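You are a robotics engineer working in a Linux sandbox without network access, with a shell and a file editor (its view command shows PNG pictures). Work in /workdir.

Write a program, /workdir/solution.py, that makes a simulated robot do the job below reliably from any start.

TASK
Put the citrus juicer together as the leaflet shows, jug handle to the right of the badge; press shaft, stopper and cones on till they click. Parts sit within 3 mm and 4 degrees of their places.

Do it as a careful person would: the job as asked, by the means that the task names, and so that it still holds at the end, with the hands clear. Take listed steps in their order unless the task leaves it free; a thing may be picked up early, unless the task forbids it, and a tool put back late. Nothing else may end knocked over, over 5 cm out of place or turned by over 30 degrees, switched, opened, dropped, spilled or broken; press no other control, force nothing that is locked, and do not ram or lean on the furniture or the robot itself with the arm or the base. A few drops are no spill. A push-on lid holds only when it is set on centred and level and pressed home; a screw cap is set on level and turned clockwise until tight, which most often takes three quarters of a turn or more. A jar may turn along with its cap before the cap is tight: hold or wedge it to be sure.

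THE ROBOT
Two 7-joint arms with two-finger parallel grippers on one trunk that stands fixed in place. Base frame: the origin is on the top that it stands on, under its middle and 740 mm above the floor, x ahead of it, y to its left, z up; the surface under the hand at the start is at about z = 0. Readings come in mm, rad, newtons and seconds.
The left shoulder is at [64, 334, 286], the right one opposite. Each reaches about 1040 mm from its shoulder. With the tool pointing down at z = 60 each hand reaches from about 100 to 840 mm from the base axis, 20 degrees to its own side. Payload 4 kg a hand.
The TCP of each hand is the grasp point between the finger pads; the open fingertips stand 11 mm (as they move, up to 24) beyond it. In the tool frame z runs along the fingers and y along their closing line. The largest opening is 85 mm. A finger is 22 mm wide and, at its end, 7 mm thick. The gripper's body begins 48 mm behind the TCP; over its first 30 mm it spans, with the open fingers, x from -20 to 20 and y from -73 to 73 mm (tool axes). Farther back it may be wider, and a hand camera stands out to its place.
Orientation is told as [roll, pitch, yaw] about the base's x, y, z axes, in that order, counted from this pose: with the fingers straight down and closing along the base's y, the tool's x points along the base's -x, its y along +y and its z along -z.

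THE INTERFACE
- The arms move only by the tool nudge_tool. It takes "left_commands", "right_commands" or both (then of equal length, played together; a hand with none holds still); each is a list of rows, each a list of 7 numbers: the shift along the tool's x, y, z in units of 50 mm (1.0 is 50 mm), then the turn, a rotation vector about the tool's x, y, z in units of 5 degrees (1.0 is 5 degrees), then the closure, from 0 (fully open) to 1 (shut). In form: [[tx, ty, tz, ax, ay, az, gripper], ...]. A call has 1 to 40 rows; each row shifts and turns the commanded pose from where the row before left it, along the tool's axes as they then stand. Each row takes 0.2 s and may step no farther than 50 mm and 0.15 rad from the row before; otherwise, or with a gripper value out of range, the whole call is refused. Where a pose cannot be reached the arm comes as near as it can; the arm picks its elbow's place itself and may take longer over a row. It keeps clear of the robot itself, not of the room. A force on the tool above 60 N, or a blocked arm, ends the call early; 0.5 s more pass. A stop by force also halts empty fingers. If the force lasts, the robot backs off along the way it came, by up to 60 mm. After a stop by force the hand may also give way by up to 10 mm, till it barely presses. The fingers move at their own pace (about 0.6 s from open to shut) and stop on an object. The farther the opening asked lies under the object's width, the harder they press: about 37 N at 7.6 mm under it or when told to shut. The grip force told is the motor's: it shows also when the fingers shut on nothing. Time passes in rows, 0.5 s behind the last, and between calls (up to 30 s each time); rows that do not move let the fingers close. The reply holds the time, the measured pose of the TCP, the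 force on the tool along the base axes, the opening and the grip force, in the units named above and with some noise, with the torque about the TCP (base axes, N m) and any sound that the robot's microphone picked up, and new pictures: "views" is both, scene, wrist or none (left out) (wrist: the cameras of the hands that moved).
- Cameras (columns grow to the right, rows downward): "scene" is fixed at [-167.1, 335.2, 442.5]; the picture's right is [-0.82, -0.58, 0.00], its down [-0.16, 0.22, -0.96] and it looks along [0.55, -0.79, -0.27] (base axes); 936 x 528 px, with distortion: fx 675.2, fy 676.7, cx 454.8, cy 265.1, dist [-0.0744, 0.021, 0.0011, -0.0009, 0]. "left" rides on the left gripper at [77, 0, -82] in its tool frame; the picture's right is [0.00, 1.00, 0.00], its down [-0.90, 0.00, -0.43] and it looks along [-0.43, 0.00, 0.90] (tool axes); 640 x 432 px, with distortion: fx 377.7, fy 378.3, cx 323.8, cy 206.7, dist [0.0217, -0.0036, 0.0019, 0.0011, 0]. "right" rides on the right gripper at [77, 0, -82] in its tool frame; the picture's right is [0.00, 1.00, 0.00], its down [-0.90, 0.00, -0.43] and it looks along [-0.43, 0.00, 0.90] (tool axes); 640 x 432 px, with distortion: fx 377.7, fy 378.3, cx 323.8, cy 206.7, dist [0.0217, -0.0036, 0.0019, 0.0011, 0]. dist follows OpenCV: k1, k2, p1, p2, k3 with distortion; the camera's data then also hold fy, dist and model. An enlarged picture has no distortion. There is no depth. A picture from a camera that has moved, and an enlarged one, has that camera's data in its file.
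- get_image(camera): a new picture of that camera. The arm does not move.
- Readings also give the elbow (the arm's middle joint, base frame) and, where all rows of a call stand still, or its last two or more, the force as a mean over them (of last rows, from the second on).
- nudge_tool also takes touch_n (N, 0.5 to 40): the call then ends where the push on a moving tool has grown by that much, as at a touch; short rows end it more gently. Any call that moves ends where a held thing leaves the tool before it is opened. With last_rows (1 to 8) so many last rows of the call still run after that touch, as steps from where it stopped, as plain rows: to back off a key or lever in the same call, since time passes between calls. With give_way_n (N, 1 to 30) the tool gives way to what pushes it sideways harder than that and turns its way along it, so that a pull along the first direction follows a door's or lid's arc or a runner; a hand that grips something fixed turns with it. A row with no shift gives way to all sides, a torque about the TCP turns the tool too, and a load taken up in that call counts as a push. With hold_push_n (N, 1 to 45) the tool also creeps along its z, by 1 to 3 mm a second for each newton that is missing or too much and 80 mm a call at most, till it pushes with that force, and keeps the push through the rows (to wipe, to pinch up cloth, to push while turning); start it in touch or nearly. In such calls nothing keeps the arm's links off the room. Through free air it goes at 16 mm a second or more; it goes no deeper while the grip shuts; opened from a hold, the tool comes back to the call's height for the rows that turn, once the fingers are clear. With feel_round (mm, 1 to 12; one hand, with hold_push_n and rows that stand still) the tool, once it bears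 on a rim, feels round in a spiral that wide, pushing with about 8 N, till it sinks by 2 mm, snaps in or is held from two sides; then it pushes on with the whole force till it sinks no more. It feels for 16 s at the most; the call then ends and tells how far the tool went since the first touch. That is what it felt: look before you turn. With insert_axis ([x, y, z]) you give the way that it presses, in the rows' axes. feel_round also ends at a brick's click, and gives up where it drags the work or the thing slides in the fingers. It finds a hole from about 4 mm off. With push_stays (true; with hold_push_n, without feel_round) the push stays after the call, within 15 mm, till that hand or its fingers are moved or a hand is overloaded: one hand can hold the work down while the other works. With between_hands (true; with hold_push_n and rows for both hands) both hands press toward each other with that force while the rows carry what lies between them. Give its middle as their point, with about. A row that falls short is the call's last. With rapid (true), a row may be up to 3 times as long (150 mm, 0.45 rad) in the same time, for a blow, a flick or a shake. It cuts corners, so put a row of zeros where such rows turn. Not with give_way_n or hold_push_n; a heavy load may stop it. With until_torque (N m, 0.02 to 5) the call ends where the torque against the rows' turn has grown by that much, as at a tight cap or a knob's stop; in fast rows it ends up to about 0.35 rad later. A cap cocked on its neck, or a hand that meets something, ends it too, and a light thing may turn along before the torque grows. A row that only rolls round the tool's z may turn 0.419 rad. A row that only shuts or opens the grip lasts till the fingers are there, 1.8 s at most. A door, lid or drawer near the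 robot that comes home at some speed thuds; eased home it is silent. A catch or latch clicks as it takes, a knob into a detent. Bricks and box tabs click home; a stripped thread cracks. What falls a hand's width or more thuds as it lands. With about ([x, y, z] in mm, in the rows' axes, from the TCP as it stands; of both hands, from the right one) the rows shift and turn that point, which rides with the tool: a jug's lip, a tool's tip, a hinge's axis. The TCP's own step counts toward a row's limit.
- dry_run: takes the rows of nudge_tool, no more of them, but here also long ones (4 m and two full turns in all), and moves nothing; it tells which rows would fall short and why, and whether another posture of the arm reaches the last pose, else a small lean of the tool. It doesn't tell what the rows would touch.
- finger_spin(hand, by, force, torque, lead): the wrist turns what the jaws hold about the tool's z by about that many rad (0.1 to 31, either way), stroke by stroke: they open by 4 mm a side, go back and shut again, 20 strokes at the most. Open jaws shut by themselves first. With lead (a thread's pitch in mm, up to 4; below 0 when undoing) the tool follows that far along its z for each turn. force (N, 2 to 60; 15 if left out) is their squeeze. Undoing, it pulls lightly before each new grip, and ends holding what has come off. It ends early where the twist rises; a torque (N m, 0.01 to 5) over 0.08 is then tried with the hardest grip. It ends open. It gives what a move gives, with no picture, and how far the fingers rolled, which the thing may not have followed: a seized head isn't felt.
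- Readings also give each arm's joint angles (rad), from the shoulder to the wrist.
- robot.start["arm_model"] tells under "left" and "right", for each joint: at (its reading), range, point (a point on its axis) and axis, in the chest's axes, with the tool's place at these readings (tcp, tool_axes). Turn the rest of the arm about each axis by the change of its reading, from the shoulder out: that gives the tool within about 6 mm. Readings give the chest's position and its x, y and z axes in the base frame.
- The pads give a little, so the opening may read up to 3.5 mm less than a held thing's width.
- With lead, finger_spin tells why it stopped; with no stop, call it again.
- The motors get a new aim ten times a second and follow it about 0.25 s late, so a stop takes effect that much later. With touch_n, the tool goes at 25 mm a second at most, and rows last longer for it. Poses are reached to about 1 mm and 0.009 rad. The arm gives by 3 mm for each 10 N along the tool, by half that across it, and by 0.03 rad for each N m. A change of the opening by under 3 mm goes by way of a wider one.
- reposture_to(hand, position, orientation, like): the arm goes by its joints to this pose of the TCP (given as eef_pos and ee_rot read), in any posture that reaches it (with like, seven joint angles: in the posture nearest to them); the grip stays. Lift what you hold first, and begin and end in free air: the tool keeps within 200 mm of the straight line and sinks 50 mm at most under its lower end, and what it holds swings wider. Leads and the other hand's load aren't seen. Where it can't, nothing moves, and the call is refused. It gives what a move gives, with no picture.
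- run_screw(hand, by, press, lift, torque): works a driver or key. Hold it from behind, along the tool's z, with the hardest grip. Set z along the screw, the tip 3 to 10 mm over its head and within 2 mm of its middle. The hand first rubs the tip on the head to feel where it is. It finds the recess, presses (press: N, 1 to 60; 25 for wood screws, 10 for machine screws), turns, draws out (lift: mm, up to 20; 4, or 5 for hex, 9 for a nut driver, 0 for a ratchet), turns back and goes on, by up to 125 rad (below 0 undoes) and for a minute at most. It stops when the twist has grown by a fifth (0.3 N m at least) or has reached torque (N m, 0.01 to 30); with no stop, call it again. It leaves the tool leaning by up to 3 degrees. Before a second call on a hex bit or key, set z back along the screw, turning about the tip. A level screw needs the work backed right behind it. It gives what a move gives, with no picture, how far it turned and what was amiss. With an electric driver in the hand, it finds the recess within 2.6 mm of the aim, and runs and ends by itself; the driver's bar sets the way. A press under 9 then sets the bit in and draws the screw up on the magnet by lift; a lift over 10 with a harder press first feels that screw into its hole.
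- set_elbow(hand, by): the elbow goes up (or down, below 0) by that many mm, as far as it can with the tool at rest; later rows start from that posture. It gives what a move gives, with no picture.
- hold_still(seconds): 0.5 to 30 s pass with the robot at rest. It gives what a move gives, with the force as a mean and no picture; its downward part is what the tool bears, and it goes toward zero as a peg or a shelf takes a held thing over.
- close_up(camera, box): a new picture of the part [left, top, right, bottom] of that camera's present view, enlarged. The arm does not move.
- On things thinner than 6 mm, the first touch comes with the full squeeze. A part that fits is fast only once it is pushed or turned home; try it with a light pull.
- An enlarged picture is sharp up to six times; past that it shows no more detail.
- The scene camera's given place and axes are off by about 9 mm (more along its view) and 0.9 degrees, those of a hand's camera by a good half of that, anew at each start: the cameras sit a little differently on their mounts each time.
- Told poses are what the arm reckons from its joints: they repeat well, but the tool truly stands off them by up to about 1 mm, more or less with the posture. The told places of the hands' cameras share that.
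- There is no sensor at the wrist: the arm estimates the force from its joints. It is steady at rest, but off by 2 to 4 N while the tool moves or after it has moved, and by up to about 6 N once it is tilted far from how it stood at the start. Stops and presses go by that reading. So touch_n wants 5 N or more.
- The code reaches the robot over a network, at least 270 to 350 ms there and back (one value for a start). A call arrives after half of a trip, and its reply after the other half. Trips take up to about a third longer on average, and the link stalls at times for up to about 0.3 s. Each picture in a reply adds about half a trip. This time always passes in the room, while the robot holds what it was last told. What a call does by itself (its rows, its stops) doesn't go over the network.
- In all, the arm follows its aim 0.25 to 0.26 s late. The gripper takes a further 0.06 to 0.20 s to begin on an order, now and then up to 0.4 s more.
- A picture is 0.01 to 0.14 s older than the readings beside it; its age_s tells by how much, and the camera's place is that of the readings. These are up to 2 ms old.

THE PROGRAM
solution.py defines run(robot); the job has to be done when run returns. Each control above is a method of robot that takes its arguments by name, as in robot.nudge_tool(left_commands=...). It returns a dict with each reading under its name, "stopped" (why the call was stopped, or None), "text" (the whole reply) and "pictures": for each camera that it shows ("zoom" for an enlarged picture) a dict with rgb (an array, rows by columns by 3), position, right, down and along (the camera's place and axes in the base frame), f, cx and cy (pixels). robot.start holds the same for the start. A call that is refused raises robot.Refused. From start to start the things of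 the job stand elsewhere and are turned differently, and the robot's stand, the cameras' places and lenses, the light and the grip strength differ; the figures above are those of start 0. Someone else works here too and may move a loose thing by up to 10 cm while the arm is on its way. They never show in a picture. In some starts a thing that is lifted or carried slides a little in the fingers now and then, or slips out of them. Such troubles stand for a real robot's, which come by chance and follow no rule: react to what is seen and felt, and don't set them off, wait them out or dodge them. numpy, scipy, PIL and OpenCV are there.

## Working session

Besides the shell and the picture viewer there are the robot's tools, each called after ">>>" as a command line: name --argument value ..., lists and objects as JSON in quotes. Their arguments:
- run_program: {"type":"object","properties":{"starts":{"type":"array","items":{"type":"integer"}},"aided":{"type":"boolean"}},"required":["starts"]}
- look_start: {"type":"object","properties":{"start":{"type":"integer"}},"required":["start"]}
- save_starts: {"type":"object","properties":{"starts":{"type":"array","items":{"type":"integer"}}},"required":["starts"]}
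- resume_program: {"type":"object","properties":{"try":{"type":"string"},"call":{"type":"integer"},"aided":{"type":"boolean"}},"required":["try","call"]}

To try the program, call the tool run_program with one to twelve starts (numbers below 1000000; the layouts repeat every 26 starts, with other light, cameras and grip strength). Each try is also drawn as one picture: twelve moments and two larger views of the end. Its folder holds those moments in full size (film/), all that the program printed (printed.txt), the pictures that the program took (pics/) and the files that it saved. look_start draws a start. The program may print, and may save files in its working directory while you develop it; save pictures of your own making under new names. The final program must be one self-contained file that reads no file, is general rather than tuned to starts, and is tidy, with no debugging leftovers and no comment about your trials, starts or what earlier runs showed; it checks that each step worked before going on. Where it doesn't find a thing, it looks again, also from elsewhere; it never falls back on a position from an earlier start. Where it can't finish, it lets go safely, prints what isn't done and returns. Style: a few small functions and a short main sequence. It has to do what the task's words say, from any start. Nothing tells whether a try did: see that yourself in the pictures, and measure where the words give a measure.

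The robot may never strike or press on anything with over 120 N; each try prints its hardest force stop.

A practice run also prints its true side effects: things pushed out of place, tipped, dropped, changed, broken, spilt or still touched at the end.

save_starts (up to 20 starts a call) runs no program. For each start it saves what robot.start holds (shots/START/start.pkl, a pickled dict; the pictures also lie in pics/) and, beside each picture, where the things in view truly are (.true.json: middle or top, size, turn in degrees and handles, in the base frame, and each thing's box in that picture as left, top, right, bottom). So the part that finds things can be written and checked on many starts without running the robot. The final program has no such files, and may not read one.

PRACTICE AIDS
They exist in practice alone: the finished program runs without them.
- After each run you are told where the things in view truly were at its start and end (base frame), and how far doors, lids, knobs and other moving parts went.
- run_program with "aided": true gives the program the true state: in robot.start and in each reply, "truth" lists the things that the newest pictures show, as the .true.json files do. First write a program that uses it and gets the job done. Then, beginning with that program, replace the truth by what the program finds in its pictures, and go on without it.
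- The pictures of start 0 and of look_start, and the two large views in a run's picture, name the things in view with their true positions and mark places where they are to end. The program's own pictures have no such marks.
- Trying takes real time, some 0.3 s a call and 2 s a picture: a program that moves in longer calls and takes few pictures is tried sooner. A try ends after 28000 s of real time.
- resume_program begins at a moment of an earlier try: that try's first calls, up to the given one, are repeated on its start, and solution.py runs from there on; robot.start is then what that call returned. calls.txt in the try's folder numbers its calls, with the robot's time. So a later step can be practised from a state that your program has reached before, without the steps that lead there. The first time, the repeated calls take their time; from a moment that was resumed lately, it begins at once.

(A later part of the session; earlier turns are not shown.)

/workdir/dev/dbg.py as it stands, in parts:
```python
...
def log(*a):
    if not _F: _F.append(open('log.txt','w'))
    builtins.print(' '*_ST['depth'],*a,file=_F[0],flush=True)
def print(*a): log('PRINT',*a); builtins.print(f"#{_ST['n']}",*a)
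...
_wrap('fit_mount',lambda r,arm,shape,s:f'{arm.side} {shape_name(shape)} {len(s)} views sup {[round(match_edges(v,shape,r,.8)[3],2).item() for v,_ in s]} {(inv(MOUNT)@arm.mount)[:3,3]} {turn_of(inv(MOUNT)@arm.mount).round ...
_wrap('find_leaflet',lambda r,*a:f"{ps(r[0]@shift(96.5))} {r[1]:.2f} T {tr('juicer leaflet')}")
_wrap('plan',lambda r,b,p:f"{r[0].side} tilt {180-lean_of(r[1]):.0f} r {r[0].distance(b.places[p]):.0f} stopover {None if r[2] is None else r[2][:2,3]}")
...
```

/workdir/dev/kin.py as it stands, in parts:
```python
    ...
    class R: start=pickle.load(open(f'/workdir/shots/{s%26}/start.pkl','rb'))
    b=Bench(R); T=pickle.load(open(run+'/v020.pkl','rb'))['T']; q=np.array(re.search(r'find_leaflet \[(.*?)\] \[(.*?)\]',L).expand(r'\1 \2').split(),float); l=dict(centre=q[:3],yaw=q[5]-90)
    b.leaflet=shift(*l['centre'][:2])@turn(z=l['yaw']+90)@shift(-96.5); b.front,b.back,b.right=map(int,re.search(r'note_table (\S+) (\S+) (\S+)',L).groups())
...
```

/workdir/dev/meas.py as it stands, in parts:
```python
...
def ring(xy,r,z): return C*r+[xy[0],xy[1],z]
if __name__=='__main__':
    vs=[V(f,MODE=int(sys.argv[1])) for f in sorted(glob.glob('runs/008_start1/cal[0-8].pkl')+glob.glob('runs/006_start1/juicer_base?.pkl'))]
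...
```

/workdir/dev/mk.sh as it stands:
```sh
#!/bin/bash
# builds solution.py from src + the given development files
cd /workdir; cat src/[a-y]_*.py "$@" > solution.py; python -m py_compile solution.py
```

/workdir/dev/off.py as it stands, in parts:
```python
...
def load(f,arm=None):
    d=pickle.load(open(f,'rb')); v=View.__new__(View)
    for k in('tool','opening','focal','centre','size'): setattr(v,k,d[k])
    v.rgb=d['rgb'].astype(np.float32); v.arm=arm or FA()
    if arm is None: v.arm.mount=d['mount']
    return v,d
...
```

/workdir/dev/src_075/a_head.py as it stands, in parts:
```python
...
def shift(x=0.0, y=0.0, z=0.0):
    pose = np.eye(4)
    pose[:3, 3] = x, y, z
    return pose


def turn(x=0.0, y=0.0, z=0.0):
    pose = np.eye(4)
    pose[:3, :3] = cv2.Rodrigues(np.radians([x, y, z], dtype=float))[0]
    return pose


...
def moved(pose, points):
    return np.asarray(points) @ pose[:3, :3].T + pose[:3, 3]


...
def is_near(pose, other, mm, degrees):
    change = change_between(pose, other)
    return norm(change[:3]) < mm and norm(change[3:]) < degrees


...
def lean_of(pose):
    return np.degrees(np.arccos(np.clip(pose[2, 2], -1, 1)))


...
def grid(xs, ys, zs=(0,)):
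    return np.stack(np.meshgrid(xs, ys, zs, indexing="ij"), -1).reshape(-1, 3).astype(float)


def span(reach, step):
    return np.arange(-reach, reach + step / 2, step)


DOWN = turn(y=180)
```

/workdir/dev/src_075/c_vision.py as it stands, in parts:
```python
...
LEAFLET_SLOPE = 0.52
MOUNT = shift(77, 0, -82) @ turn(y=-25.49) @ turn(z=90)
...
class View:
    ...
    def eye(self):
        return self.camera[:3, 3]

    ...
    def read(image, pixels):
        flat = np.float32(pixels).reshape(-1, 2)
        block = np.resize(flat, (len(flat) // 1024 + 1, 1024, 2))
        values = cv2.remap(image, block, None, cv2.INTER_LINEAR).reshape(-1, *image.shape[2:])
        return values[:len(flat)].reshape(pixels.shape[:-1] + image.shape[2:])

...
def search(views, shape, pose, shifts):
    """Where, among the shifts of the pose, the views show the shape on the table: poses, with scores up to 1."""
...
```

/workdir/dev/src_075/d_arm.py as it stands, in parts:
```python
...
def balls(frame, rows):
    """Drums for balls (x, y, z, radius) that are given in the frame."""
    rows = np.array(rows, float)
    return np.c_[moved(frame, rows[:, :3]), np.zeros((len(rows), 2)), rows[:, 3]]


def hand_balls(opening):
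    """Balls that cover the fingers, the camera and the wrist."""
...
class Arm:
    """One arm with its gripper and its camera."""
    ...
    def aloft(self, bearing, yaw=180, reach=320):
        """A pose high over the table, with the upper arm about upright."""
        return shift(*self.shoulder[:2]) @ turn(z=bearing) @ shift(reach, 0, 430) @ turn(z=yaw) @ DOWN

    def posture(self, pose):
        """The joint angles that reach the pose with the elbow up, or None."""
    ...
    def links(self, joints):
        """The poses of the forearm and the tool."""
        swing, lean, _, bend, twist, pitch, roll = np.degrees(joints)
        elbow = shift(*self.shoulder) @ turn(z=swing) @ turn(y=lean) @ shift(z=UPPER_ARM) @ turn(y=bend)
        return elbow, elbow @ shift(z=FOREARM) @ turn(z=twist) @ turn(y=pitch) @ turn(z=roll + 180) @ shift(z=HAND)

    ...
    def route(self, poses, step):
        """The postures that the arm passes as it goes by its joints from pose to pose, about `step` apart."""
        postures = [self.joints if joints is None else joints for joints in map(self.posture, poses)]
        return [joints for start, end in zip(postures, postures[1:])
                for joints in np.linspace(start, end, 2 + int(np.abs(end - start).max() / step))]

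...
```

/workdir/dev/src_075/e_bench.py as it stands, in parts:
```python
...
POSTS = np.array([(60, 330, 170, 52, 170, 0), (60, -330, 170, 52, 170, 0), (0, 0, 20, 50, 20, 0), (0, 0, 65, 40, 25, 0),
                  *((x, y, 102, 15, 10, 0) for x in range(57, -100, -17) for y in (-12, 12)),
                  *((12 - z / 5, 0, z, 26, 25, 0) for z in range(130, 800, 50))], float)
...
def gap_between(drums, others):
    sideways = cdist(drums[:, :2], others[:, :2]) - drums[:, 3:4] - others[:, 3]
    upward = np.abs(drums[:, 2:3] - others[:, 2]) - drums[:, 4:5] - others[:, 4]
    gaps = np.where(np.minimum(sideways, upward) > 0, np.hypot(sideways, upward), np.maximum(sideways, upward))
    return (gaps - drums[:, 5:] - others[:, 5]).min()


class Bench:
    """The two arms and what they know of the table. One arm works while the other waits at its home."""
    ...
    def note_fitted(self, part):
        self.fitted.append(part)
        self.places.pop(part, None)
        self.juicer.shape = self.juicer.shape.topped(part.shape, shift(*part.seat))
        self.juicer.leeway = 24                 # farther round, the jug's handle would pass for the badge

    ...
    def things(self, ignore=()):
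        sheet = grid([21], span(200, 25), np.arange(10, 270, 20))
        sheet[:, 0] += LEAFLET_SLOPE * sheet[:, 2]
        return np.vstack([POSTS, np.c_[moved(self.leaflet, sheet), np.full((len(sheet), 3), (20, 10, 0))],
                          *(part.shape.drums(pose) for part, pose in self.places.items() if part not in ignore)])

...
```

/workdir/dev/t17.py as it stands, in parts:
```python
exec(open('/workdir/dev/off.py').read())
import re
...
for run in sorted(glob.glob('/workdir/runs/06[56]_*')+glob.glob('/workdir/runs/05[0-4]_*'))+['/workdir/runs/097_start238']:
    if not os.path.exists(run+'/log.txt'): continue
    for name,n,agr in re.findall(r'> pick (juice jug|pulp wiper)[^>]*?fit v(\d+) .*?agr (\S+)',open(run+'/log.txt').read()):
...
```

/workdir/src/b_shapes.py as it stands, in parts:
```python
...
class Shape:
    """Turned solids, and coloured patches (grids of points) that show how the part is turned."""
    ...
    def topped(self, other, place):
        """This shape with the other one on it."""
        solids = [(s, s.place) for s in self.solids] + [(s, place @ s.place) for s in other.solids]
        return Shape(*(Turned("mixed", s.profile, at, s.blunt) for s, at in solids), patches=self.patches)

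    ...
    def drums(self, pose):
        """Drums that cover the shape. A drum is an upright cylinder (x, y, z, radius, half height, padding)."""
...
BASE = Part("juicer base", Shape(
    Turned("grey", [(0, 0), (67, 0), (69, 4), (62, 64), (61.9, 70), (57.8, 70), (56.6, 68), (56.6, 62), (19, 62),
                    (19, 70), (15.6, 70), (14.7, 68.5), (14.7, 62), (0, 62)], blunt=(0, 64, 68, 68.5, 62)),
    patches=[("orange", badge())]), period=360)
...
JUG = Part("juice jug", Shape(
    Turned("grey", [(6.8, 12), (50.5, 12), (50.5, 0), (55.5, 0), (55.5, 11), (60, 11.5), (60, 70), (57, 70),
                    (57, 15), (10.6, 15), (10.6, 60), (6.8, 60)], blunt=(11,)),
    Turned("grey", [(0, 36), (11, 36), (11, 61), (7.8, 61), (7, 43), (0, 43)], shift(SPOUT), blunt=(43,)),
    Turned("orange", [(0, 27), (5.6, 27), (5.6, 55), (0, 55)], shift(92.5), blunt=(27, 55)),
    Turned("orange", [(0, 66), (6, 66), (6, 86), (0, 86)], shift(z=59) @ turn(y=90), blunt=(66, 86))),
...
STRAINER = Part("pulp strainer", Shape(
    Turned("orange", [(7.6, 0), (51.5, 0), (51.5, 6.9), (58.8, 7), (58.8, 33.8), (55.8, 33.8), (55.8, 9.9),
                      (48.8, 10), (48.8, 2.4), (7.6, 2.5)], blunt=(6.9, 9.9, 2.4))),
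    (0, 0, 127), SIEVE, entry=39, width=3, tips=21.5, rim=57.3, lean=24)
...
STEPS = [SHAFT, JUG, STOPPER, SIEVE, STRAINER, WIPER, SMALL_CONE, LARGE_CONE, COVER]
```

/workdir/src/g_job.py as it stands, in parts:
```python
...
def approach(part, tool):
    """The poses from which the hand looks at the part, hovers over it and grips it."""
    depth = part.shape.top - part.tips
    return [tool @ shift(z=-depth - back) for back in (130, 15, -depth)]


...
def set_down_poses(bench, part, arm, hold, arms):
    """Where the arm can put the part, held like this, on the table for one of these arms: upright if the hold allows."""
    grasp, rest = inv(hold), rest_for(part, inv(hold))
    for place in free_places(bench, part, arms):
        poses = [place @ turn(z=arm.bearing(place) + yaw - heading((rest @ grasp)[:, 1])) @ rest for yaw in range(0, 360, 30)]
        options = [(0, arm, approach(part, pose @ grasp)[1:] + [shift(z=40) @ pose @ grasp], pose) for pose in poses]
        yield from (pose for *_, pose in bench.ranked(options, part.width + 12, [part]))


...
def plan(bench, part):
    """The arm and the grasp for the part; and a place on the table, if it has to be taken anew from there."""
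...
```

View /workdir/dev/v.png

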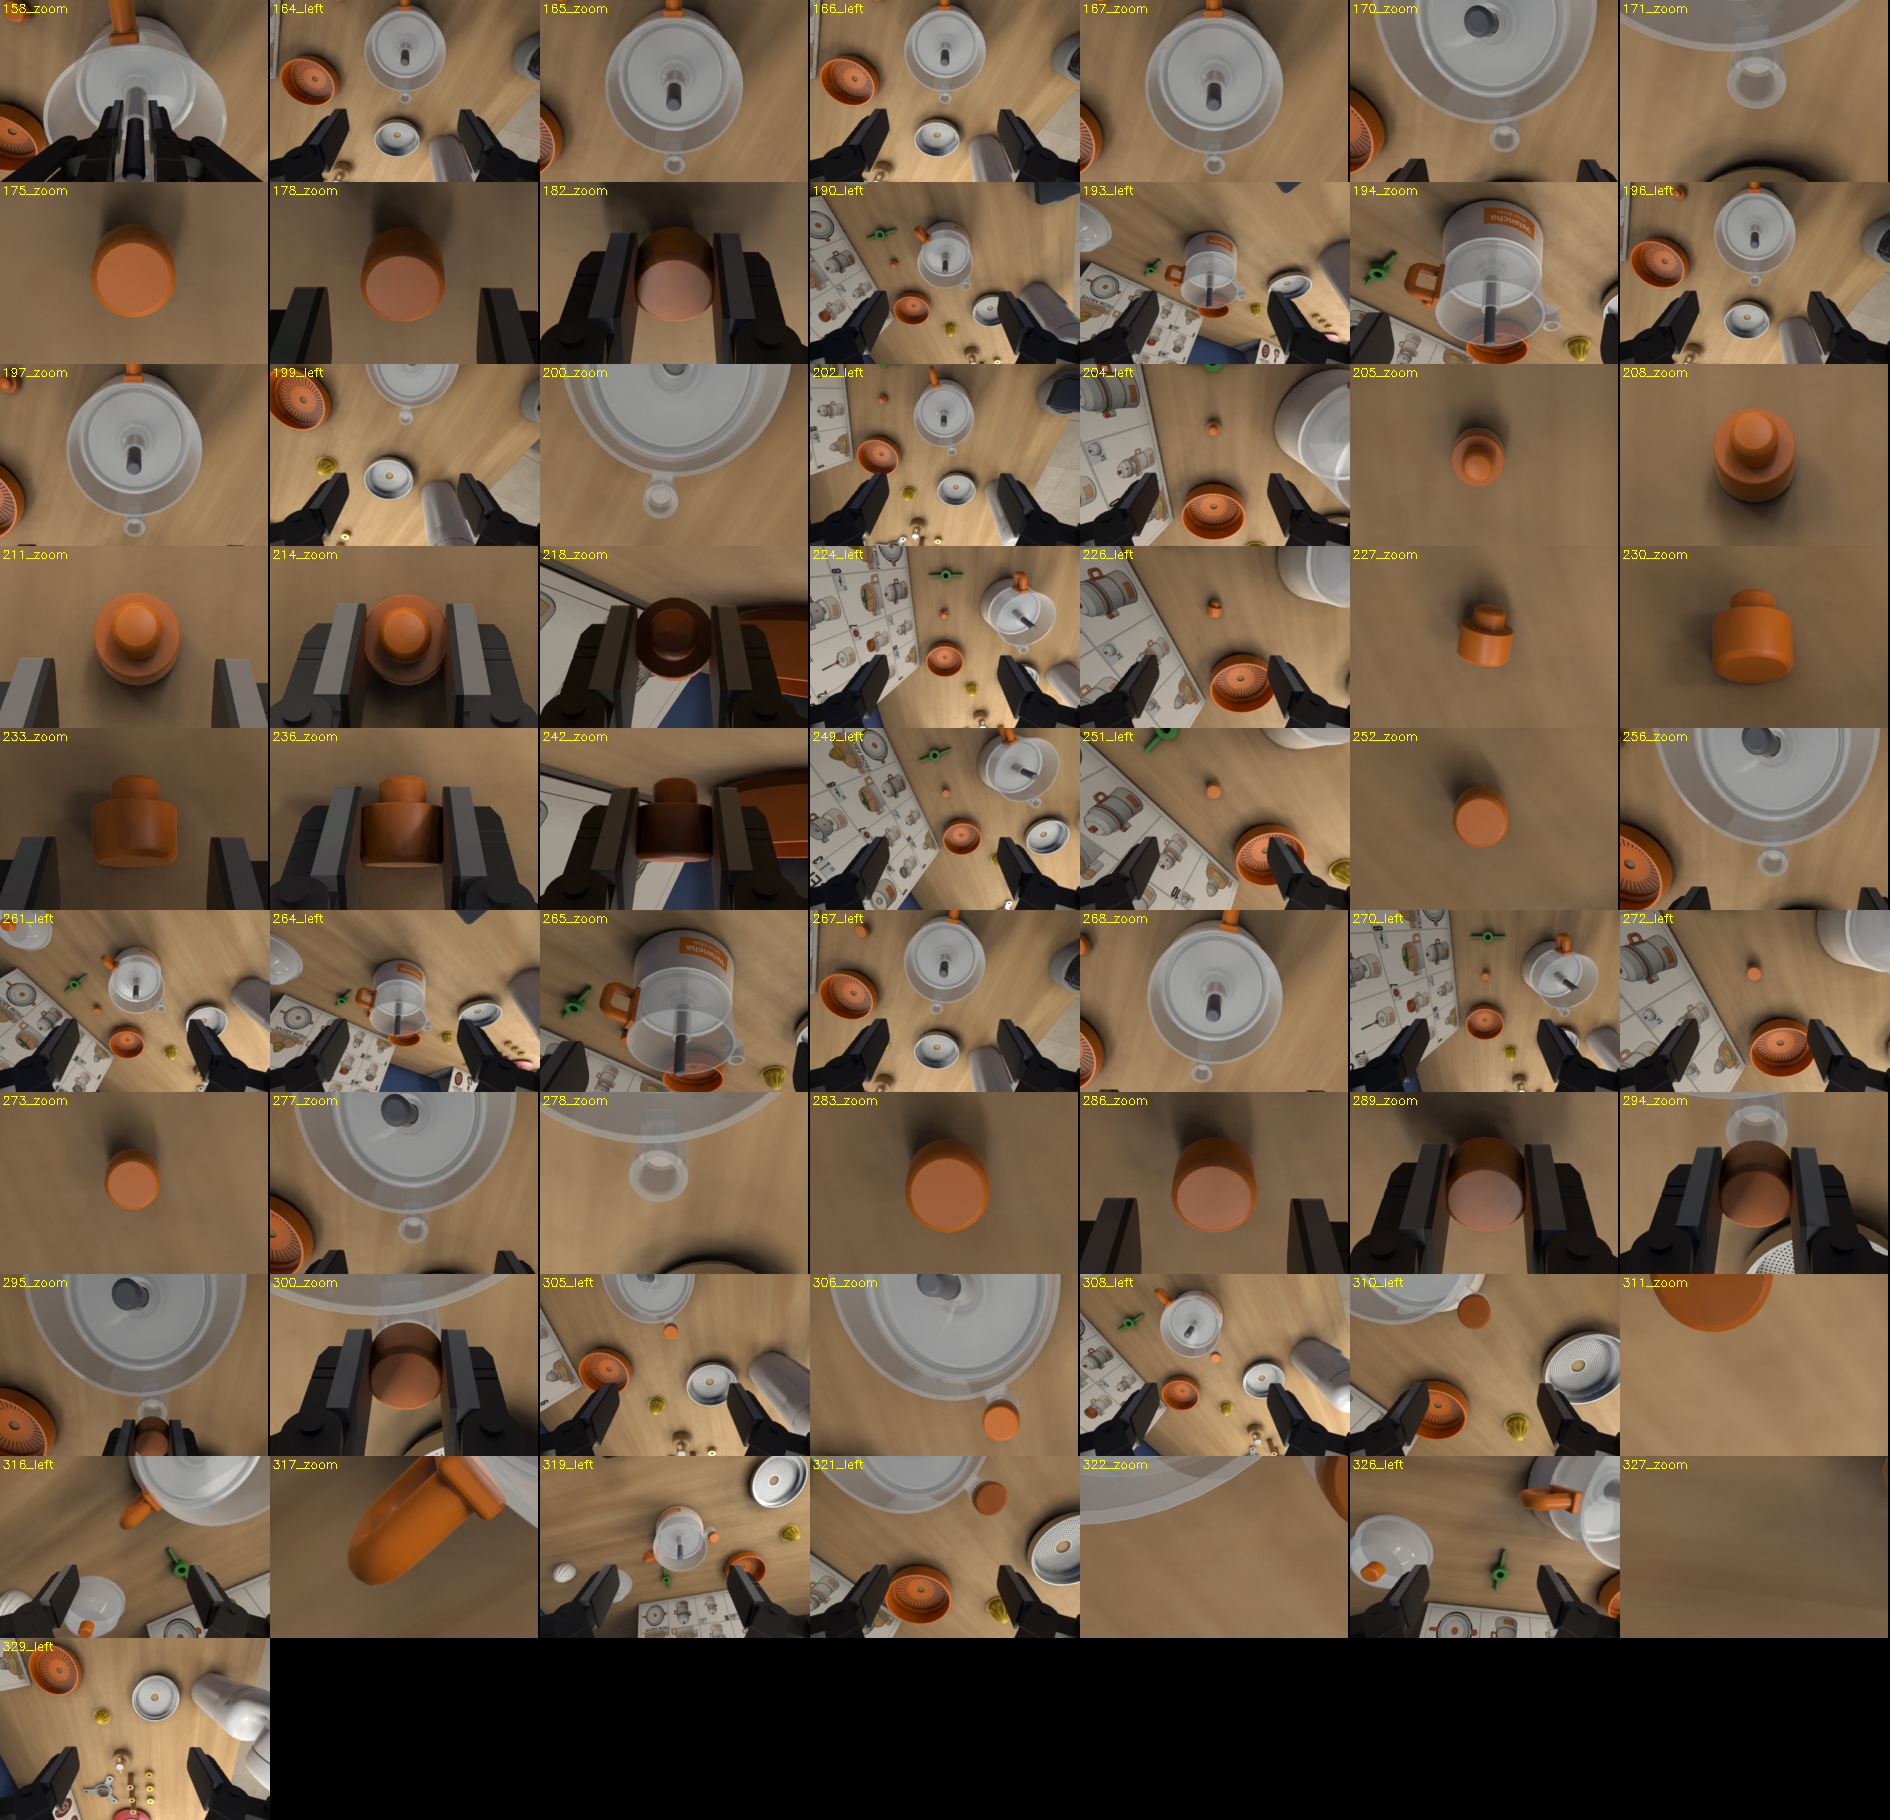

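```bash
cd /workdir; cat > dev/t18.py <<'E'
exec(open('/workdir/dev/off.py').read())
import re,json
def mkarm(side):
    a=Arm.__new__(Arm); a.side=side; a.shoulder=np.array([60,330 if side=='left' else -330,286.]); a.load=None; a.joints=np.zeros(7); return a
def moves(run):
    for l in open(run+'/log.txt'):
        m=re.search(r'#(\d+) t\d+ (rep|nud) ([lr]) \[(.*?)\] \[(.*?)\] F \[(.*?)\] w (\S+)',l)
        if m:
            T=np.eye(4); T[:3,:3]=Rotation.from_euler('xyz',[float(x) for x in m[5].split()],degrees=True).as_matrix()
            yield int(m[1]),m[2],m[3],shift(*eval(m[4]))@T@DOWN,float(m[7])
def sheet_of(L):
    sheet=grid([21],span(200,10),np.arange(10,270,10)); sheet[:,0]+=LEAFLET_SLOPE*sheet[:,2]
    return np.c_[moved(L,sheet),np.full((len(sheet),3),(20,5,0))]
if __name__=='__main__':
  for run in sys.argv[1:]:
    t=pickle.load(open(run+'/v020.pkl','rb'))['T']['juicer leaflet']; L=shift(*t['centre'][:2])@turn(z=t['yaw']+90)@shift(-96.5); S=sheet_of(L)
    A={'l':mkarm('left'),'r':mkarm('right')}; last={}
    for n,k,s,P,w in moves(run):
        if s in last and not is_near(last[s],P,2,2):
            a=A[s]; best=(1e9,)
            for j in a.route([last[s],P],.04):
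                D=a.drums(j,w); g=gap_between(D,S)
                if g<best[0]: best=(g,j,D)
            if best[0]<22:
                i=np.argmin([gap_between(d[None],S) for d in best[2]]); d=best[2][i]
                print(run[-12:],n,k,s,round(best[0],1),'ball',moved(inv(a.links(best[1])[1]),d[:3]),d[5],'in leaflet',moved(inv(L),d[:3]))
        last[s]=P
E
python3 dev/t18.py runs/099_start307; cat > dev/t19.py <<'E'
__name__='x'; exec(open('/workdir/dev/t18.py').read())
OLD=Shape(*[s for i,s in enumerate(JUG.shape.solids) if i!=2]); B=shift(285,79)@turn(z=-69)
for f in sorted(glob.glob('/workdir/runs/096_start244/pics/*.json')):
    n=int(os.path.basename(f)[:3])
    if 172<n<257:
        d=json.load(open(f)); C=np.eye(4); C[:3,:3]=np.c_[d['right'],d['down'],d['along']]; C[:3,3]=d['position']; T=C@inv(MOUNT)
        print(n,T[:3,3],T[:3,2],[round(gap_between(balls(T,hand_balls(w)),BASE.shape.topped(s,shift(z=62)).drums(B)),1).item() for w in(34,85) for s in(OLD,JUG.shape)])
E
python3 dev/t19.py
```

```text
099_start307 247 rep l 2.5 ball [ 6.5  46.1   5.47] 6.0 in leaflet [116.9  205.31 242.39]
099_start307 248 rep l -9.6 ball [  0.    57.6  -33.53] 15.0 in leaflet [124.69 223.03 221.4 ]
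099_start307 251 nud l -12.6 ball [ -0.    53.94 -67.99] 13.0 in leaflet [124.65 220.44 199.44]
099_start307 253 nud l 2.2 ball [  -0.   -0. -105.] 44.75 in leaflet [ 83.96 265.87 150.7 ]
099_start307 256 nud l -13.2 ball [  0.    53.26 -65.1 ] 13.0 in leaflet [124.96 219.07 185.58]
099_start307 257 rep l 5.5 ball [  0.    53.26 -65.1 ] 13.0 in leaflet [121.33 228.37 251.18]Traceback (most recent call last):
  File "/workdir/dev/t19.py", line 1, in <module>
    __name__='x'; exec(open('/workdir/dev/t18.py').read())
                  ~~~~^^^^^^^^^^^^^^^^^^^^^^^^^^^^^^^^^^^^
  File "<string>", line 1, in <module>
  File "<string>", line 2, in <module>
  File "/workdir/src/b_shapes.py", line 91, in <module>
    @dataclass(eq=False)
     ~~~~~~~~~^^^^^^^^^^
    return _process_class(cls, init, repr, eq, order, unsafe_hash,
                          frozen, match_args, kw_only, slots,
                          weakref_slot)
    and _is_type(type, cls, dataclasses, dataclasses.KW_ONLY,
        ~~~~~~~~^^^^^^^^^^^^^^^^^^^^^^^^^^^^^^^^^^^^^^^^^^^^^
                 _is_kw_only))):
                 ^^^^^^^^^^^^
    ns = sys.modules.get(cls.__module__).__dict__
         ^^^^^^^^^^^^^^^^^^^^^^^^^^^^^^^^^^^^^^^^
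AttributeError: 'NoneType' object has no attribute '__dict__'. Did you mean: '__dir__'?
```

```bash
cd /workdir; sed -i "s/^__name__='x'; //" dev/t19.py; python3 dev/t19.py; grep -l "plan(" dev/*.py; for f in $(grep -l "plan(" dev/t*.py); do echo "== $f"; cat $f; done | head -150
```

```text
175 [436.65  48.47 174.99] [-0. -0. -1.] [71.9, 71.9, 55.2, 55.2]
178 [436.93  46.87  60.18] [-0. -0. -1.] [27.5, 27.5, 22.4, 22.4]
182 [437.44  46.66  32.97] [-0. -0. -1.] [28.0, 28.0, 14.8, 14.8]
190 [264.26  16.59 354.59] [ 0.  0. -1.] [198.6, 198.6, 211.5, 211.5]
193 [151.25 -32.23 271.86] [ 0.24  0.24 -0.94] [155.1, 155.1, 168.9, 168.9]
194 [151.33 -32.24 272.11] [ 0.24  0.23 -0.94] [155.3, 155.3, 169.1, 169.1]
196 [279.65  92.   274.06] [-0.  0. -1.] [118.0, 118.0, 130.4, 130.4]
197 [279.77  92.05 273.99] [-0.  0. -1.] [117.9, 117.9, 130.4, 130.4]
199 [250.31 164.38 273.52] [-0.  0. -1.] [120.2, 120.2, 133.9, 133.9]
200 [250.52 164.23 273.46] [-0.  0. -1.] [120.1, 120.1, 133.8, 133.8]
202 [283.63  72.69 354.46] [-0.01 -0.   -1.  ] [198.3, 198.3, 210.7, 210.7]
204 [445.78  82.35 156.27] [-0. -0. -1.] [67.5, 67.5, 51.7, 51.7]
205 [445.73  82.23 156.45] [-0. -0. -1.] [67.6, 67.6, 51.7, 51.7]
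208 [450.1  -27.91 131.84] [-0.    0.67 -0.74] [92.4, 89.8, 77.6, 74.8]
211 [451.19  49.34  46.64] [-0.06  0.67 -0.74] [59.0, 59.0, 40.3, 40.3]
214 [449.24  67.44  25.93] [-0.01  0.67 -0.74] [44.5, 44.5, 28.4, 28.4]
218 [443.87  83.07  50.19] [ 0.48  0.57 -0.66] [4.2, -7.3, -3.4, -7.3]
224 [444.9   19.15 354.57] [-0.  0. -1.] [217.2, 217.2, 220.7, 220.7]
226 [453.64  97.43 156.63] [-0.  0. -1.] [78.9, 78.9, 63.4, 63.4]
227 [453.64  97.33 156.73] [-0.  0. -1.] [79.0, 79.0, 63.4, 63.4]
230 [510.16 185.29 133.67] [-0.35 -0.56 -0.75] [157.9, 157.9, 153.6, 153.6]
233 [469.42 120.48  46.73] [-0.36 -0.57 -0.74] [87.5, 87.5, 77.3, 77.3]
236 [460.69 105.22  25.83] [-0.35 -0.58 -0.74] [76.0, 76.0, 63.9, 63.9]
242 [445.9   80.91  49.98] [ 0.38  0.64 -0.67] [14.5, 7.0, 8.3, 7.0]
249 [429.33  32.61 354.9 ] [-0.  0. -1.] [210.8, 210.8, 216.1, 216.1]
251 [453.73  96.69 156.42] [-0.  0. -1.] [85.4, 85.4, 72.9, 72.9]
252 [453.64  96.59 156.53] [-0.  0. -1.] [85.3, 85.3, 72.9, 72.9]
256 [256.93 151.11 174.16] [ 0. -0. -1.] [19.9, 19.9, 33.8, 33.8]
dev/final_070.py
dev/final_075.py
dev/kin.py
dev/t5.py
== dev/t5.py
exec(open('dev/off.py').read())
class R: pass
for f in sorted(glob.glob('runs/009_*/survey.pkl')):
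    vs,T=survey(f); t0=time.time(); r=R(); r.start=pickle.load(open(f"shots/{f.split('start')[1].split('/')[0]}/start.pkl",'rb'))
    b=Bench(r); ok=take_stock(b,vs,[b.juicer],TABLE); t1=time.time()
    b.leaflet,s=find_leaflet(vs,b.places[b.juicer]); t2=time.time(); b.note_table(vs); take_stock(b,vs,STEPS,kit_spots(b))
    for a in b.arms: b.choose_home(a)
    tr=T.get('juicer leaflet',dict(centre=[629,-660],yaw=-90)); d=inv(shift(*tr['centre'][:2])@turn(z=tr['yaw']+90)@shift(-96.5))@b.leaflet
    print(f[9:16],ok,'%.2f'%s,d[:2,3],'%.1f'%heading(d[:,0]),b.front,b.back,b.right,[round(a.bearing(a.home)) for a in b.arms],'%.1f %.1f %.1f'%(t1-t0,t2-t1,time.time()-t2),
      [(round(norm(b.places[p][:2,3]-T[p.name]['centre'][:2])),)+((round(wrapped(heading(b.places[p][:,0])-T[p.name]['yaw'],p.period)),) if p.period else ()) if p in b.places else None for p in [b.juicer]+STEPS])
    o='';t0=time.time()
    for p in STEPS:
        if p not in b.places: b.places[p]=shift(*T[p.name]['centre'][:2]) if p.name in T else shift(343,-1061)
    for p in STEPS:
        for _ in range(3):
            try: a,g,st=plan(b,p)
            except Setback as e: o+=str(e); break
            b.arm=a; o+=f" {a.side[0]}{180-lean_of(g):.0f}@{a.distance(b.places[p]):.0f}"
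            if st is None: break
            if len(sys.argv)>1:
                for A in b.arms:
                    rs=[(min(b.clearance(A.drums(A.posture(P),p.width+20),b.obstacles(A,[p])) if A.posture(P) is not None else -99 for P in approach(p,b.places[p]@G)),len(insertions(b,p,A,inv(G)))) for t,G in grasps(p,b.places[p],A,[0])]; print("   ",p.name,A.side,[(round(x),n) for x,n in rs][::2])
            o+=f'>{norm(st[:2,3]-b.places[p][:2,3]):.0f}>'; b.places[p]=st
        del b.places[p]; b.juicer.shape=b.juicer.shape.topped(p.shape,shift(*p.seat)); o+=' |'
    print('    ',o,'%.1f'%(time.time()-t0))
```

```bash
cd /workdir; cat > dev/t20.py <<'E'
import sys; W=float(sys.argv[1]); sys.argv=sys.argv[:1]
exec(open('/workdir/dev/t18.py').read())
def things(self, ignore=()):
    sheet = grid([21], np.linspace(-W,W,17), np.arange(10, 270, 20)); sheet[:, 0] += LEAFLET_SLOPE * sheet[:, 2]
    return np.vstack([POSTS, np.c_[moved(self.leaflet, sheet), np.full((len(sheet), 3), (20, 10, 0))],*(part.shape.drums(pose) for part, pose in self.places.items() if part not in ignore)])
Bench.things=things
class R: pass
r=R(); r.start=pickle.load(open(sorted(glob.glob('/workdir/shots/*/start.pkl'))[0],'rb')); done=set()
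for run in sorted(glob.glob('/workdir/runs/099_*'))+sorted(glob.glob('/workdir/runs/06[56]_*')):
    k=int(run.split('start')[1])%26
    if k in done: continue
    log=open(run+'/log.txt').read(); T=pickle.load(open(run+'/v020.pkl','rb'))['T']
    if any(p.name not in T for p in STEPS): continue
    done.add(k)
    m=re.findall(r'find_leaflet \[(.*?)\] \[(.*?)\]',log)[-1]; b=Bench(r); b.leaflet=shift(*map(float,m[0].split()))@turn(*map(float,m[1].split()))@shift(-96.5)
    b.front,b.back,b.right=map(int,re.search(r'note_table (\S+) (\S+) (\S+)',log).groups())
    for a in b.arms: a.home=a.aloft(float(re.search(f'choose_home {a.side} (\\S+)',log)[1])); a.mount=MOUNT.copy(); a.joints=a.posture(a.home)
    t=T['juicer leaflet']; L=shift(*t['centre'][:2])@turn(z=t['yaw']+90)@shift(-96.5); S=sheet_of(L)
    for p in [b.juicer]+STEPS: b.places[p]=shift(*T[p.name]['centre'][:2])@turn(z=T[p.name]['yaw'])@shift(-5.7*(p is JUG))
    o=f'{run[-3:]} L{k} {(inv(L)@b.leaflet)[:2,3].round()} '
    for p in STEPS:
        for _ in range(3):
            try: a,g,st=plan(b,p)
            except Setback as e: o+=str(e); break
            b.arm=a; o+=f" {a.side[0]}{180-lean_of(g):.0f}"
            D=[a.drums(a.posture(P),p.width+12) for P in approach(p,b.places[p]@g)]; a.joints=a.posture(b.places[p]@g)
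            gl=min(gap_between(d,S) for d in D); go=min(gap_between(d,np.vstack([POSTS]+[q.shape.drums(P) for q,P in b.places.items() if q is not p])) for d in D)
            if gl<10: o+=f'(leaf {gl:.0f})'
            if go<5: o+=f'(other {go:.0f})'
            if st is None: break
            o+='>'; b.places[p]=st
        b.note_fitted(p); o+=' |'
    print(o,flush=True)
E
(python3 dev/t20.py 200 > /tmp/a200 & python3 dev/t20.py 212 > /tmp/a212; wait); cat /tmp/a200; echo; diff /tmp/a200 /tmp/a212
```

```text
238 L4 [1. 4.]  r0 | r12 | r0 | r0 | r0 | r0 | r0 | r12 | r0 |
242 L8 [2. 1.]  r12 | r12 | r0 | r0 | r0 | r0 | r0 | r0 | r0 |
244 L10 [-10.  -8.]  r0 | l0 | l0 | r0 | r0 | r0 | l0 | r0 | r0 |
300 L14 [-2. -1.]  r0 | r0 | r24 | r0 | r0 | r0 | r0 | r0 | r0 |
301 L15 [-4.  3.]  r0 | l0 | r0 | r0 | r0 | r12 | l0 | r0 | r0 |
302 L16 [-1. 16.]  r0 | l0 | l0 | r0 | r0 | r0 | l0 | r0 | r0 |
303 L17 [-1.  5.]  r0 | l0 | l36(other 2) | r0 | r0 | r0 | l0 | r0 | r0 |
304 L18 [ 0. -3.]  r0 | l0 | l0 | l0 | l0 | l0 | l0 | r0 | r0 |
305 L19 [0. 3.]  r0 | r0 | r0 | r0 | r0 | r12 | r0 | r0 | r0 |
306 L20 [2. 2.]  r0 | r0 | r0 | r0 | r0 | r0 | l0 | l0 | l0 |
307 L21 [ -1. -12.]  l0 | r12 | r12 | r0 | r0 | l0 | r0 | r0 | r0 |
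308 L22 [-2. -2.]  r0 | r0 | r0 | r0 | r0 | r0 | r0 | r0 | r0 |
110 L6 [ 2. -3.]  r0 | r0 | r0 | r0 | r0 | r0 | r0 | r0 | r0 |
111 L7 [ 0. -1.]  r0 | r12 | r0 | r0 | r0 | r0 | l0 | r0 | r0 |
113 L9 [  6. -12.]  r0 | r0 | r0 | r0 | r0 | r0 | r0 | r0 | r0 |
115 L11 [5. 2.]  r0 | r0 | r0 | r0 | r0 | r0 | r0 | r0 | r0 |
Traceback (most recent call last):
  File "/workdir/dev/t20.py", line 18, in <module>
    t=T['juicer leaflet']; L=shift(*t['centre'][:2])@turn(z=t['yaw']+90)@shift(-96.5); S=sheet_of(L)
      ~^^^^^^^^^^^^^^^^^^
KeyError: 'juicer leaflet'
Traceback (most recent call last):
  File "/workdir/dev/t20.py", line 18, in <module>
    t=T['juicer leaflet']; L=shift(*t['centre'][:2])@turn(z=t['yaw']+90)@shift(-96.5); S=sheet_of(L)
      ~^^^^^^^^^^^^^^^^^^
KeyError: 'juicer leaflet'
```

```bash
cd /workdir; python3 - <<'E'
def rep(f,a,b):
    s=open(f).read(); assert s.count(a)==1,(f,a,s.count(a)); open(f,'w').write(s.replace(a,b))
rep('dev/t20.py',"if any(p.name not in T for p in STEPS): continue","if any(p.name not in T for p in STEPS) or 'juicer leaflet' not in T: continue")
rep('dev/t20.py',"D=[a.drums(a.posture(P),p.width+12) for P in approach(p,b.places[p]@g)]","D=[a.drums(j,p.width+12) for j in a.route(approach(p,b.places[p]@g),.04)]")
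rep('dev/t20.py',"        for _ in range(3):\n","        if k==21 and p is STRAINER: b.arm=b.arms[0]\n        for _ in range(3):\n")
E
python3 dev/t20.py 200 > /tmp/a200 &
sleep 5; python3 - <<'E'
def rep(f,a,b):
    s=open(f).read(); assert s.count(a)==1,(f,a,s.count(a)); open(f,'w').write(s.replace(a,b))
rep('src/e_bench.py',"sheet = grid([21], span(200, 25), np.arange(10, 270, 20))","sheet = grid([21], span(210, 21), np.arange(10, 270, 20))")
rep('src/g_job.py','''    """The poses from which the hand looks at the part, hovers over it and grips it."""
    depth = part.shape.top - part.tips
    return [tool @ shift(z=-depth - back) for back in (130, 15, -depth)]''','''    """The poses from which the hand looks at the part, hovers over it and grips it; then two that it passes on the way."""
    depth = part.shape.top - part.tips
    return [tool @ shift(z=-depth - back) for back in (130, 15, -depth, 55, 90)]''')
rep('src/g_job.py',"approach(part, pose @ grasp)[1:] + [shift(z=40)","approach(part, pose @ grasp)[1:3] + [shift(z=40)")
E
python3 dev/t20.py 210 > /tmp/a212; wait; grep -n "approach(" src/*.py; cat /tmp/a200; echo; diff /tmp/a200 /tmp/a212
```

```text
src/g_job.py:41:def approach(part, tool):
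src/g_job.py:78:        options = [(0, arm, approach(part, pose @ grasp)[1:3] + [shift(z=40) @ pose @ grasp], pose) for pose in poses]
src/g_job.py:84:    rays = np.linspace([moved(place, part.shape.middle)], [moved(pose, MOUNT[:3, 3]) for pose in approach(part, place @ grasp)], 16)
src/g_job.py:90:    options = [(1.5 * abs(tilt) + 50 * is_hidden(part, place, grasp), arm, approach(part, place @ grasp), grasp) for arm in arms
src/g_job.py:127:    bench.go(arm, approach(part, bench.places[part] @ grasp)[0])
src/g_job.py:136:    arm.slide(approach(part, bench.places[part] @ grasp)[1], step=5, touch_n=10)
src/g_job.py:183:    arm.slide(approach(part, arm.aim)[1], step=10)
src/g_job.py:291:    options = [(0, arm, approach(part, place @ grasp) + [place @ turn(z=twist * k / 3) @ grasp for k in (1, 2, 3)], grasp)
238 L4 [1. 4.]  r0 | r12 | r0 | r0 | r0 | r0 | r0 | r12 | r0 |
242 L8 [2. 1.]  r12 | r12 | r0 | r0 | r0 | r0 | r0 | r0 | r0 |
244 L10 [-10.  -8.]  r0 | l0 | l0 | r0 | r0 | r0 | l0 | r0 | r0 |
300 L14 [-2. -1.]  r0 | r0 | r24 | r0 | r0 | r0 | r0 | r0 | r0 |
301 L15 [-4.  3.]  r0 | l0 | r0 | r0 | r0 | r12 | l0 | r0 | r0 |
302 L16 [-1. 16.]  r0 | l0 | l0 | r0 | r0 | r0 | l0 | r0 | r0 |
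303 L17 [-1.  5.]  r0 | l0 | l36(other 2) | r0 | r0 | r0 | l0 | r0 | r0 |
304 L18 [ 0. -3.]  r0 | l0 | l0 | l0 | l0 | l0 | l0 | r0 | r0 |
305 L19 [0. 3.]  r0 | r0 | r0 | r0 | r0 | r12(other 5) | r0 | r0 | r0 |
306 L20 [2. 2.]  r0 | r0 | r0 | r0 | r0 | r0 | l0 | l0 | l0 |
307 L21 [ -1. -12.]  l0 | r12 | r12 | r0 | l0(leaf -11) | l0 | r0 | r0 | r0 |
308 L22 [-2. -2.]  r0 | r0 | r0 | r0 | r0 | r0 | r0 | r0 | r0 |
110 L6 [ 2. -3.]  r0 | r0 | r0 | r0 | r0 | r0 | r0 | r0 | r0 |
111 L7 [ 0. -1.]  r0 | r12 | r0 | r0 | r0 | r0 | l0 | r0 | r0 |
113 L9 [  6. -12.]  r0 | r0 | r0 | r0 | r0 | r0 | r0 | r0 | r0 |
115 L11 [5. 2.]  r0 | r0 | r0 | r0 | r0 | r0 | r0 | r0 | r0 |
117 L13 [-3. -1.]  r0 | l0 | l0 | l0 | l0 | l0 | l0 | r0 | r0 |
128 L24 [ 3. -6.]  r0 | r0 | r0 | r0 | r0 | r0 | l0 | r0 | r0 |
131 L1 [-4.  5.]  r0 | r12 | r0 | r0 | r0 | r0 | r0 | r0 | r0 |

11c11
< 307 L21 [ -1. -12.]  l0 | r12 | r12 | r0 | l0(leaf -11) | l0 | r0 | r0 | r0 |
---
> 307 L21 [ -1. -12.]  l0 | r12 | r12 | r0 | l0(leaf 4) | l0 | r0 | r0 | r0 |
```

```bash
cd /workdir; dev/mk.sh; cp solution.py dev/cand_100.py; dev/mk.sh dev/dbg.py
```

```text
(no output)
```

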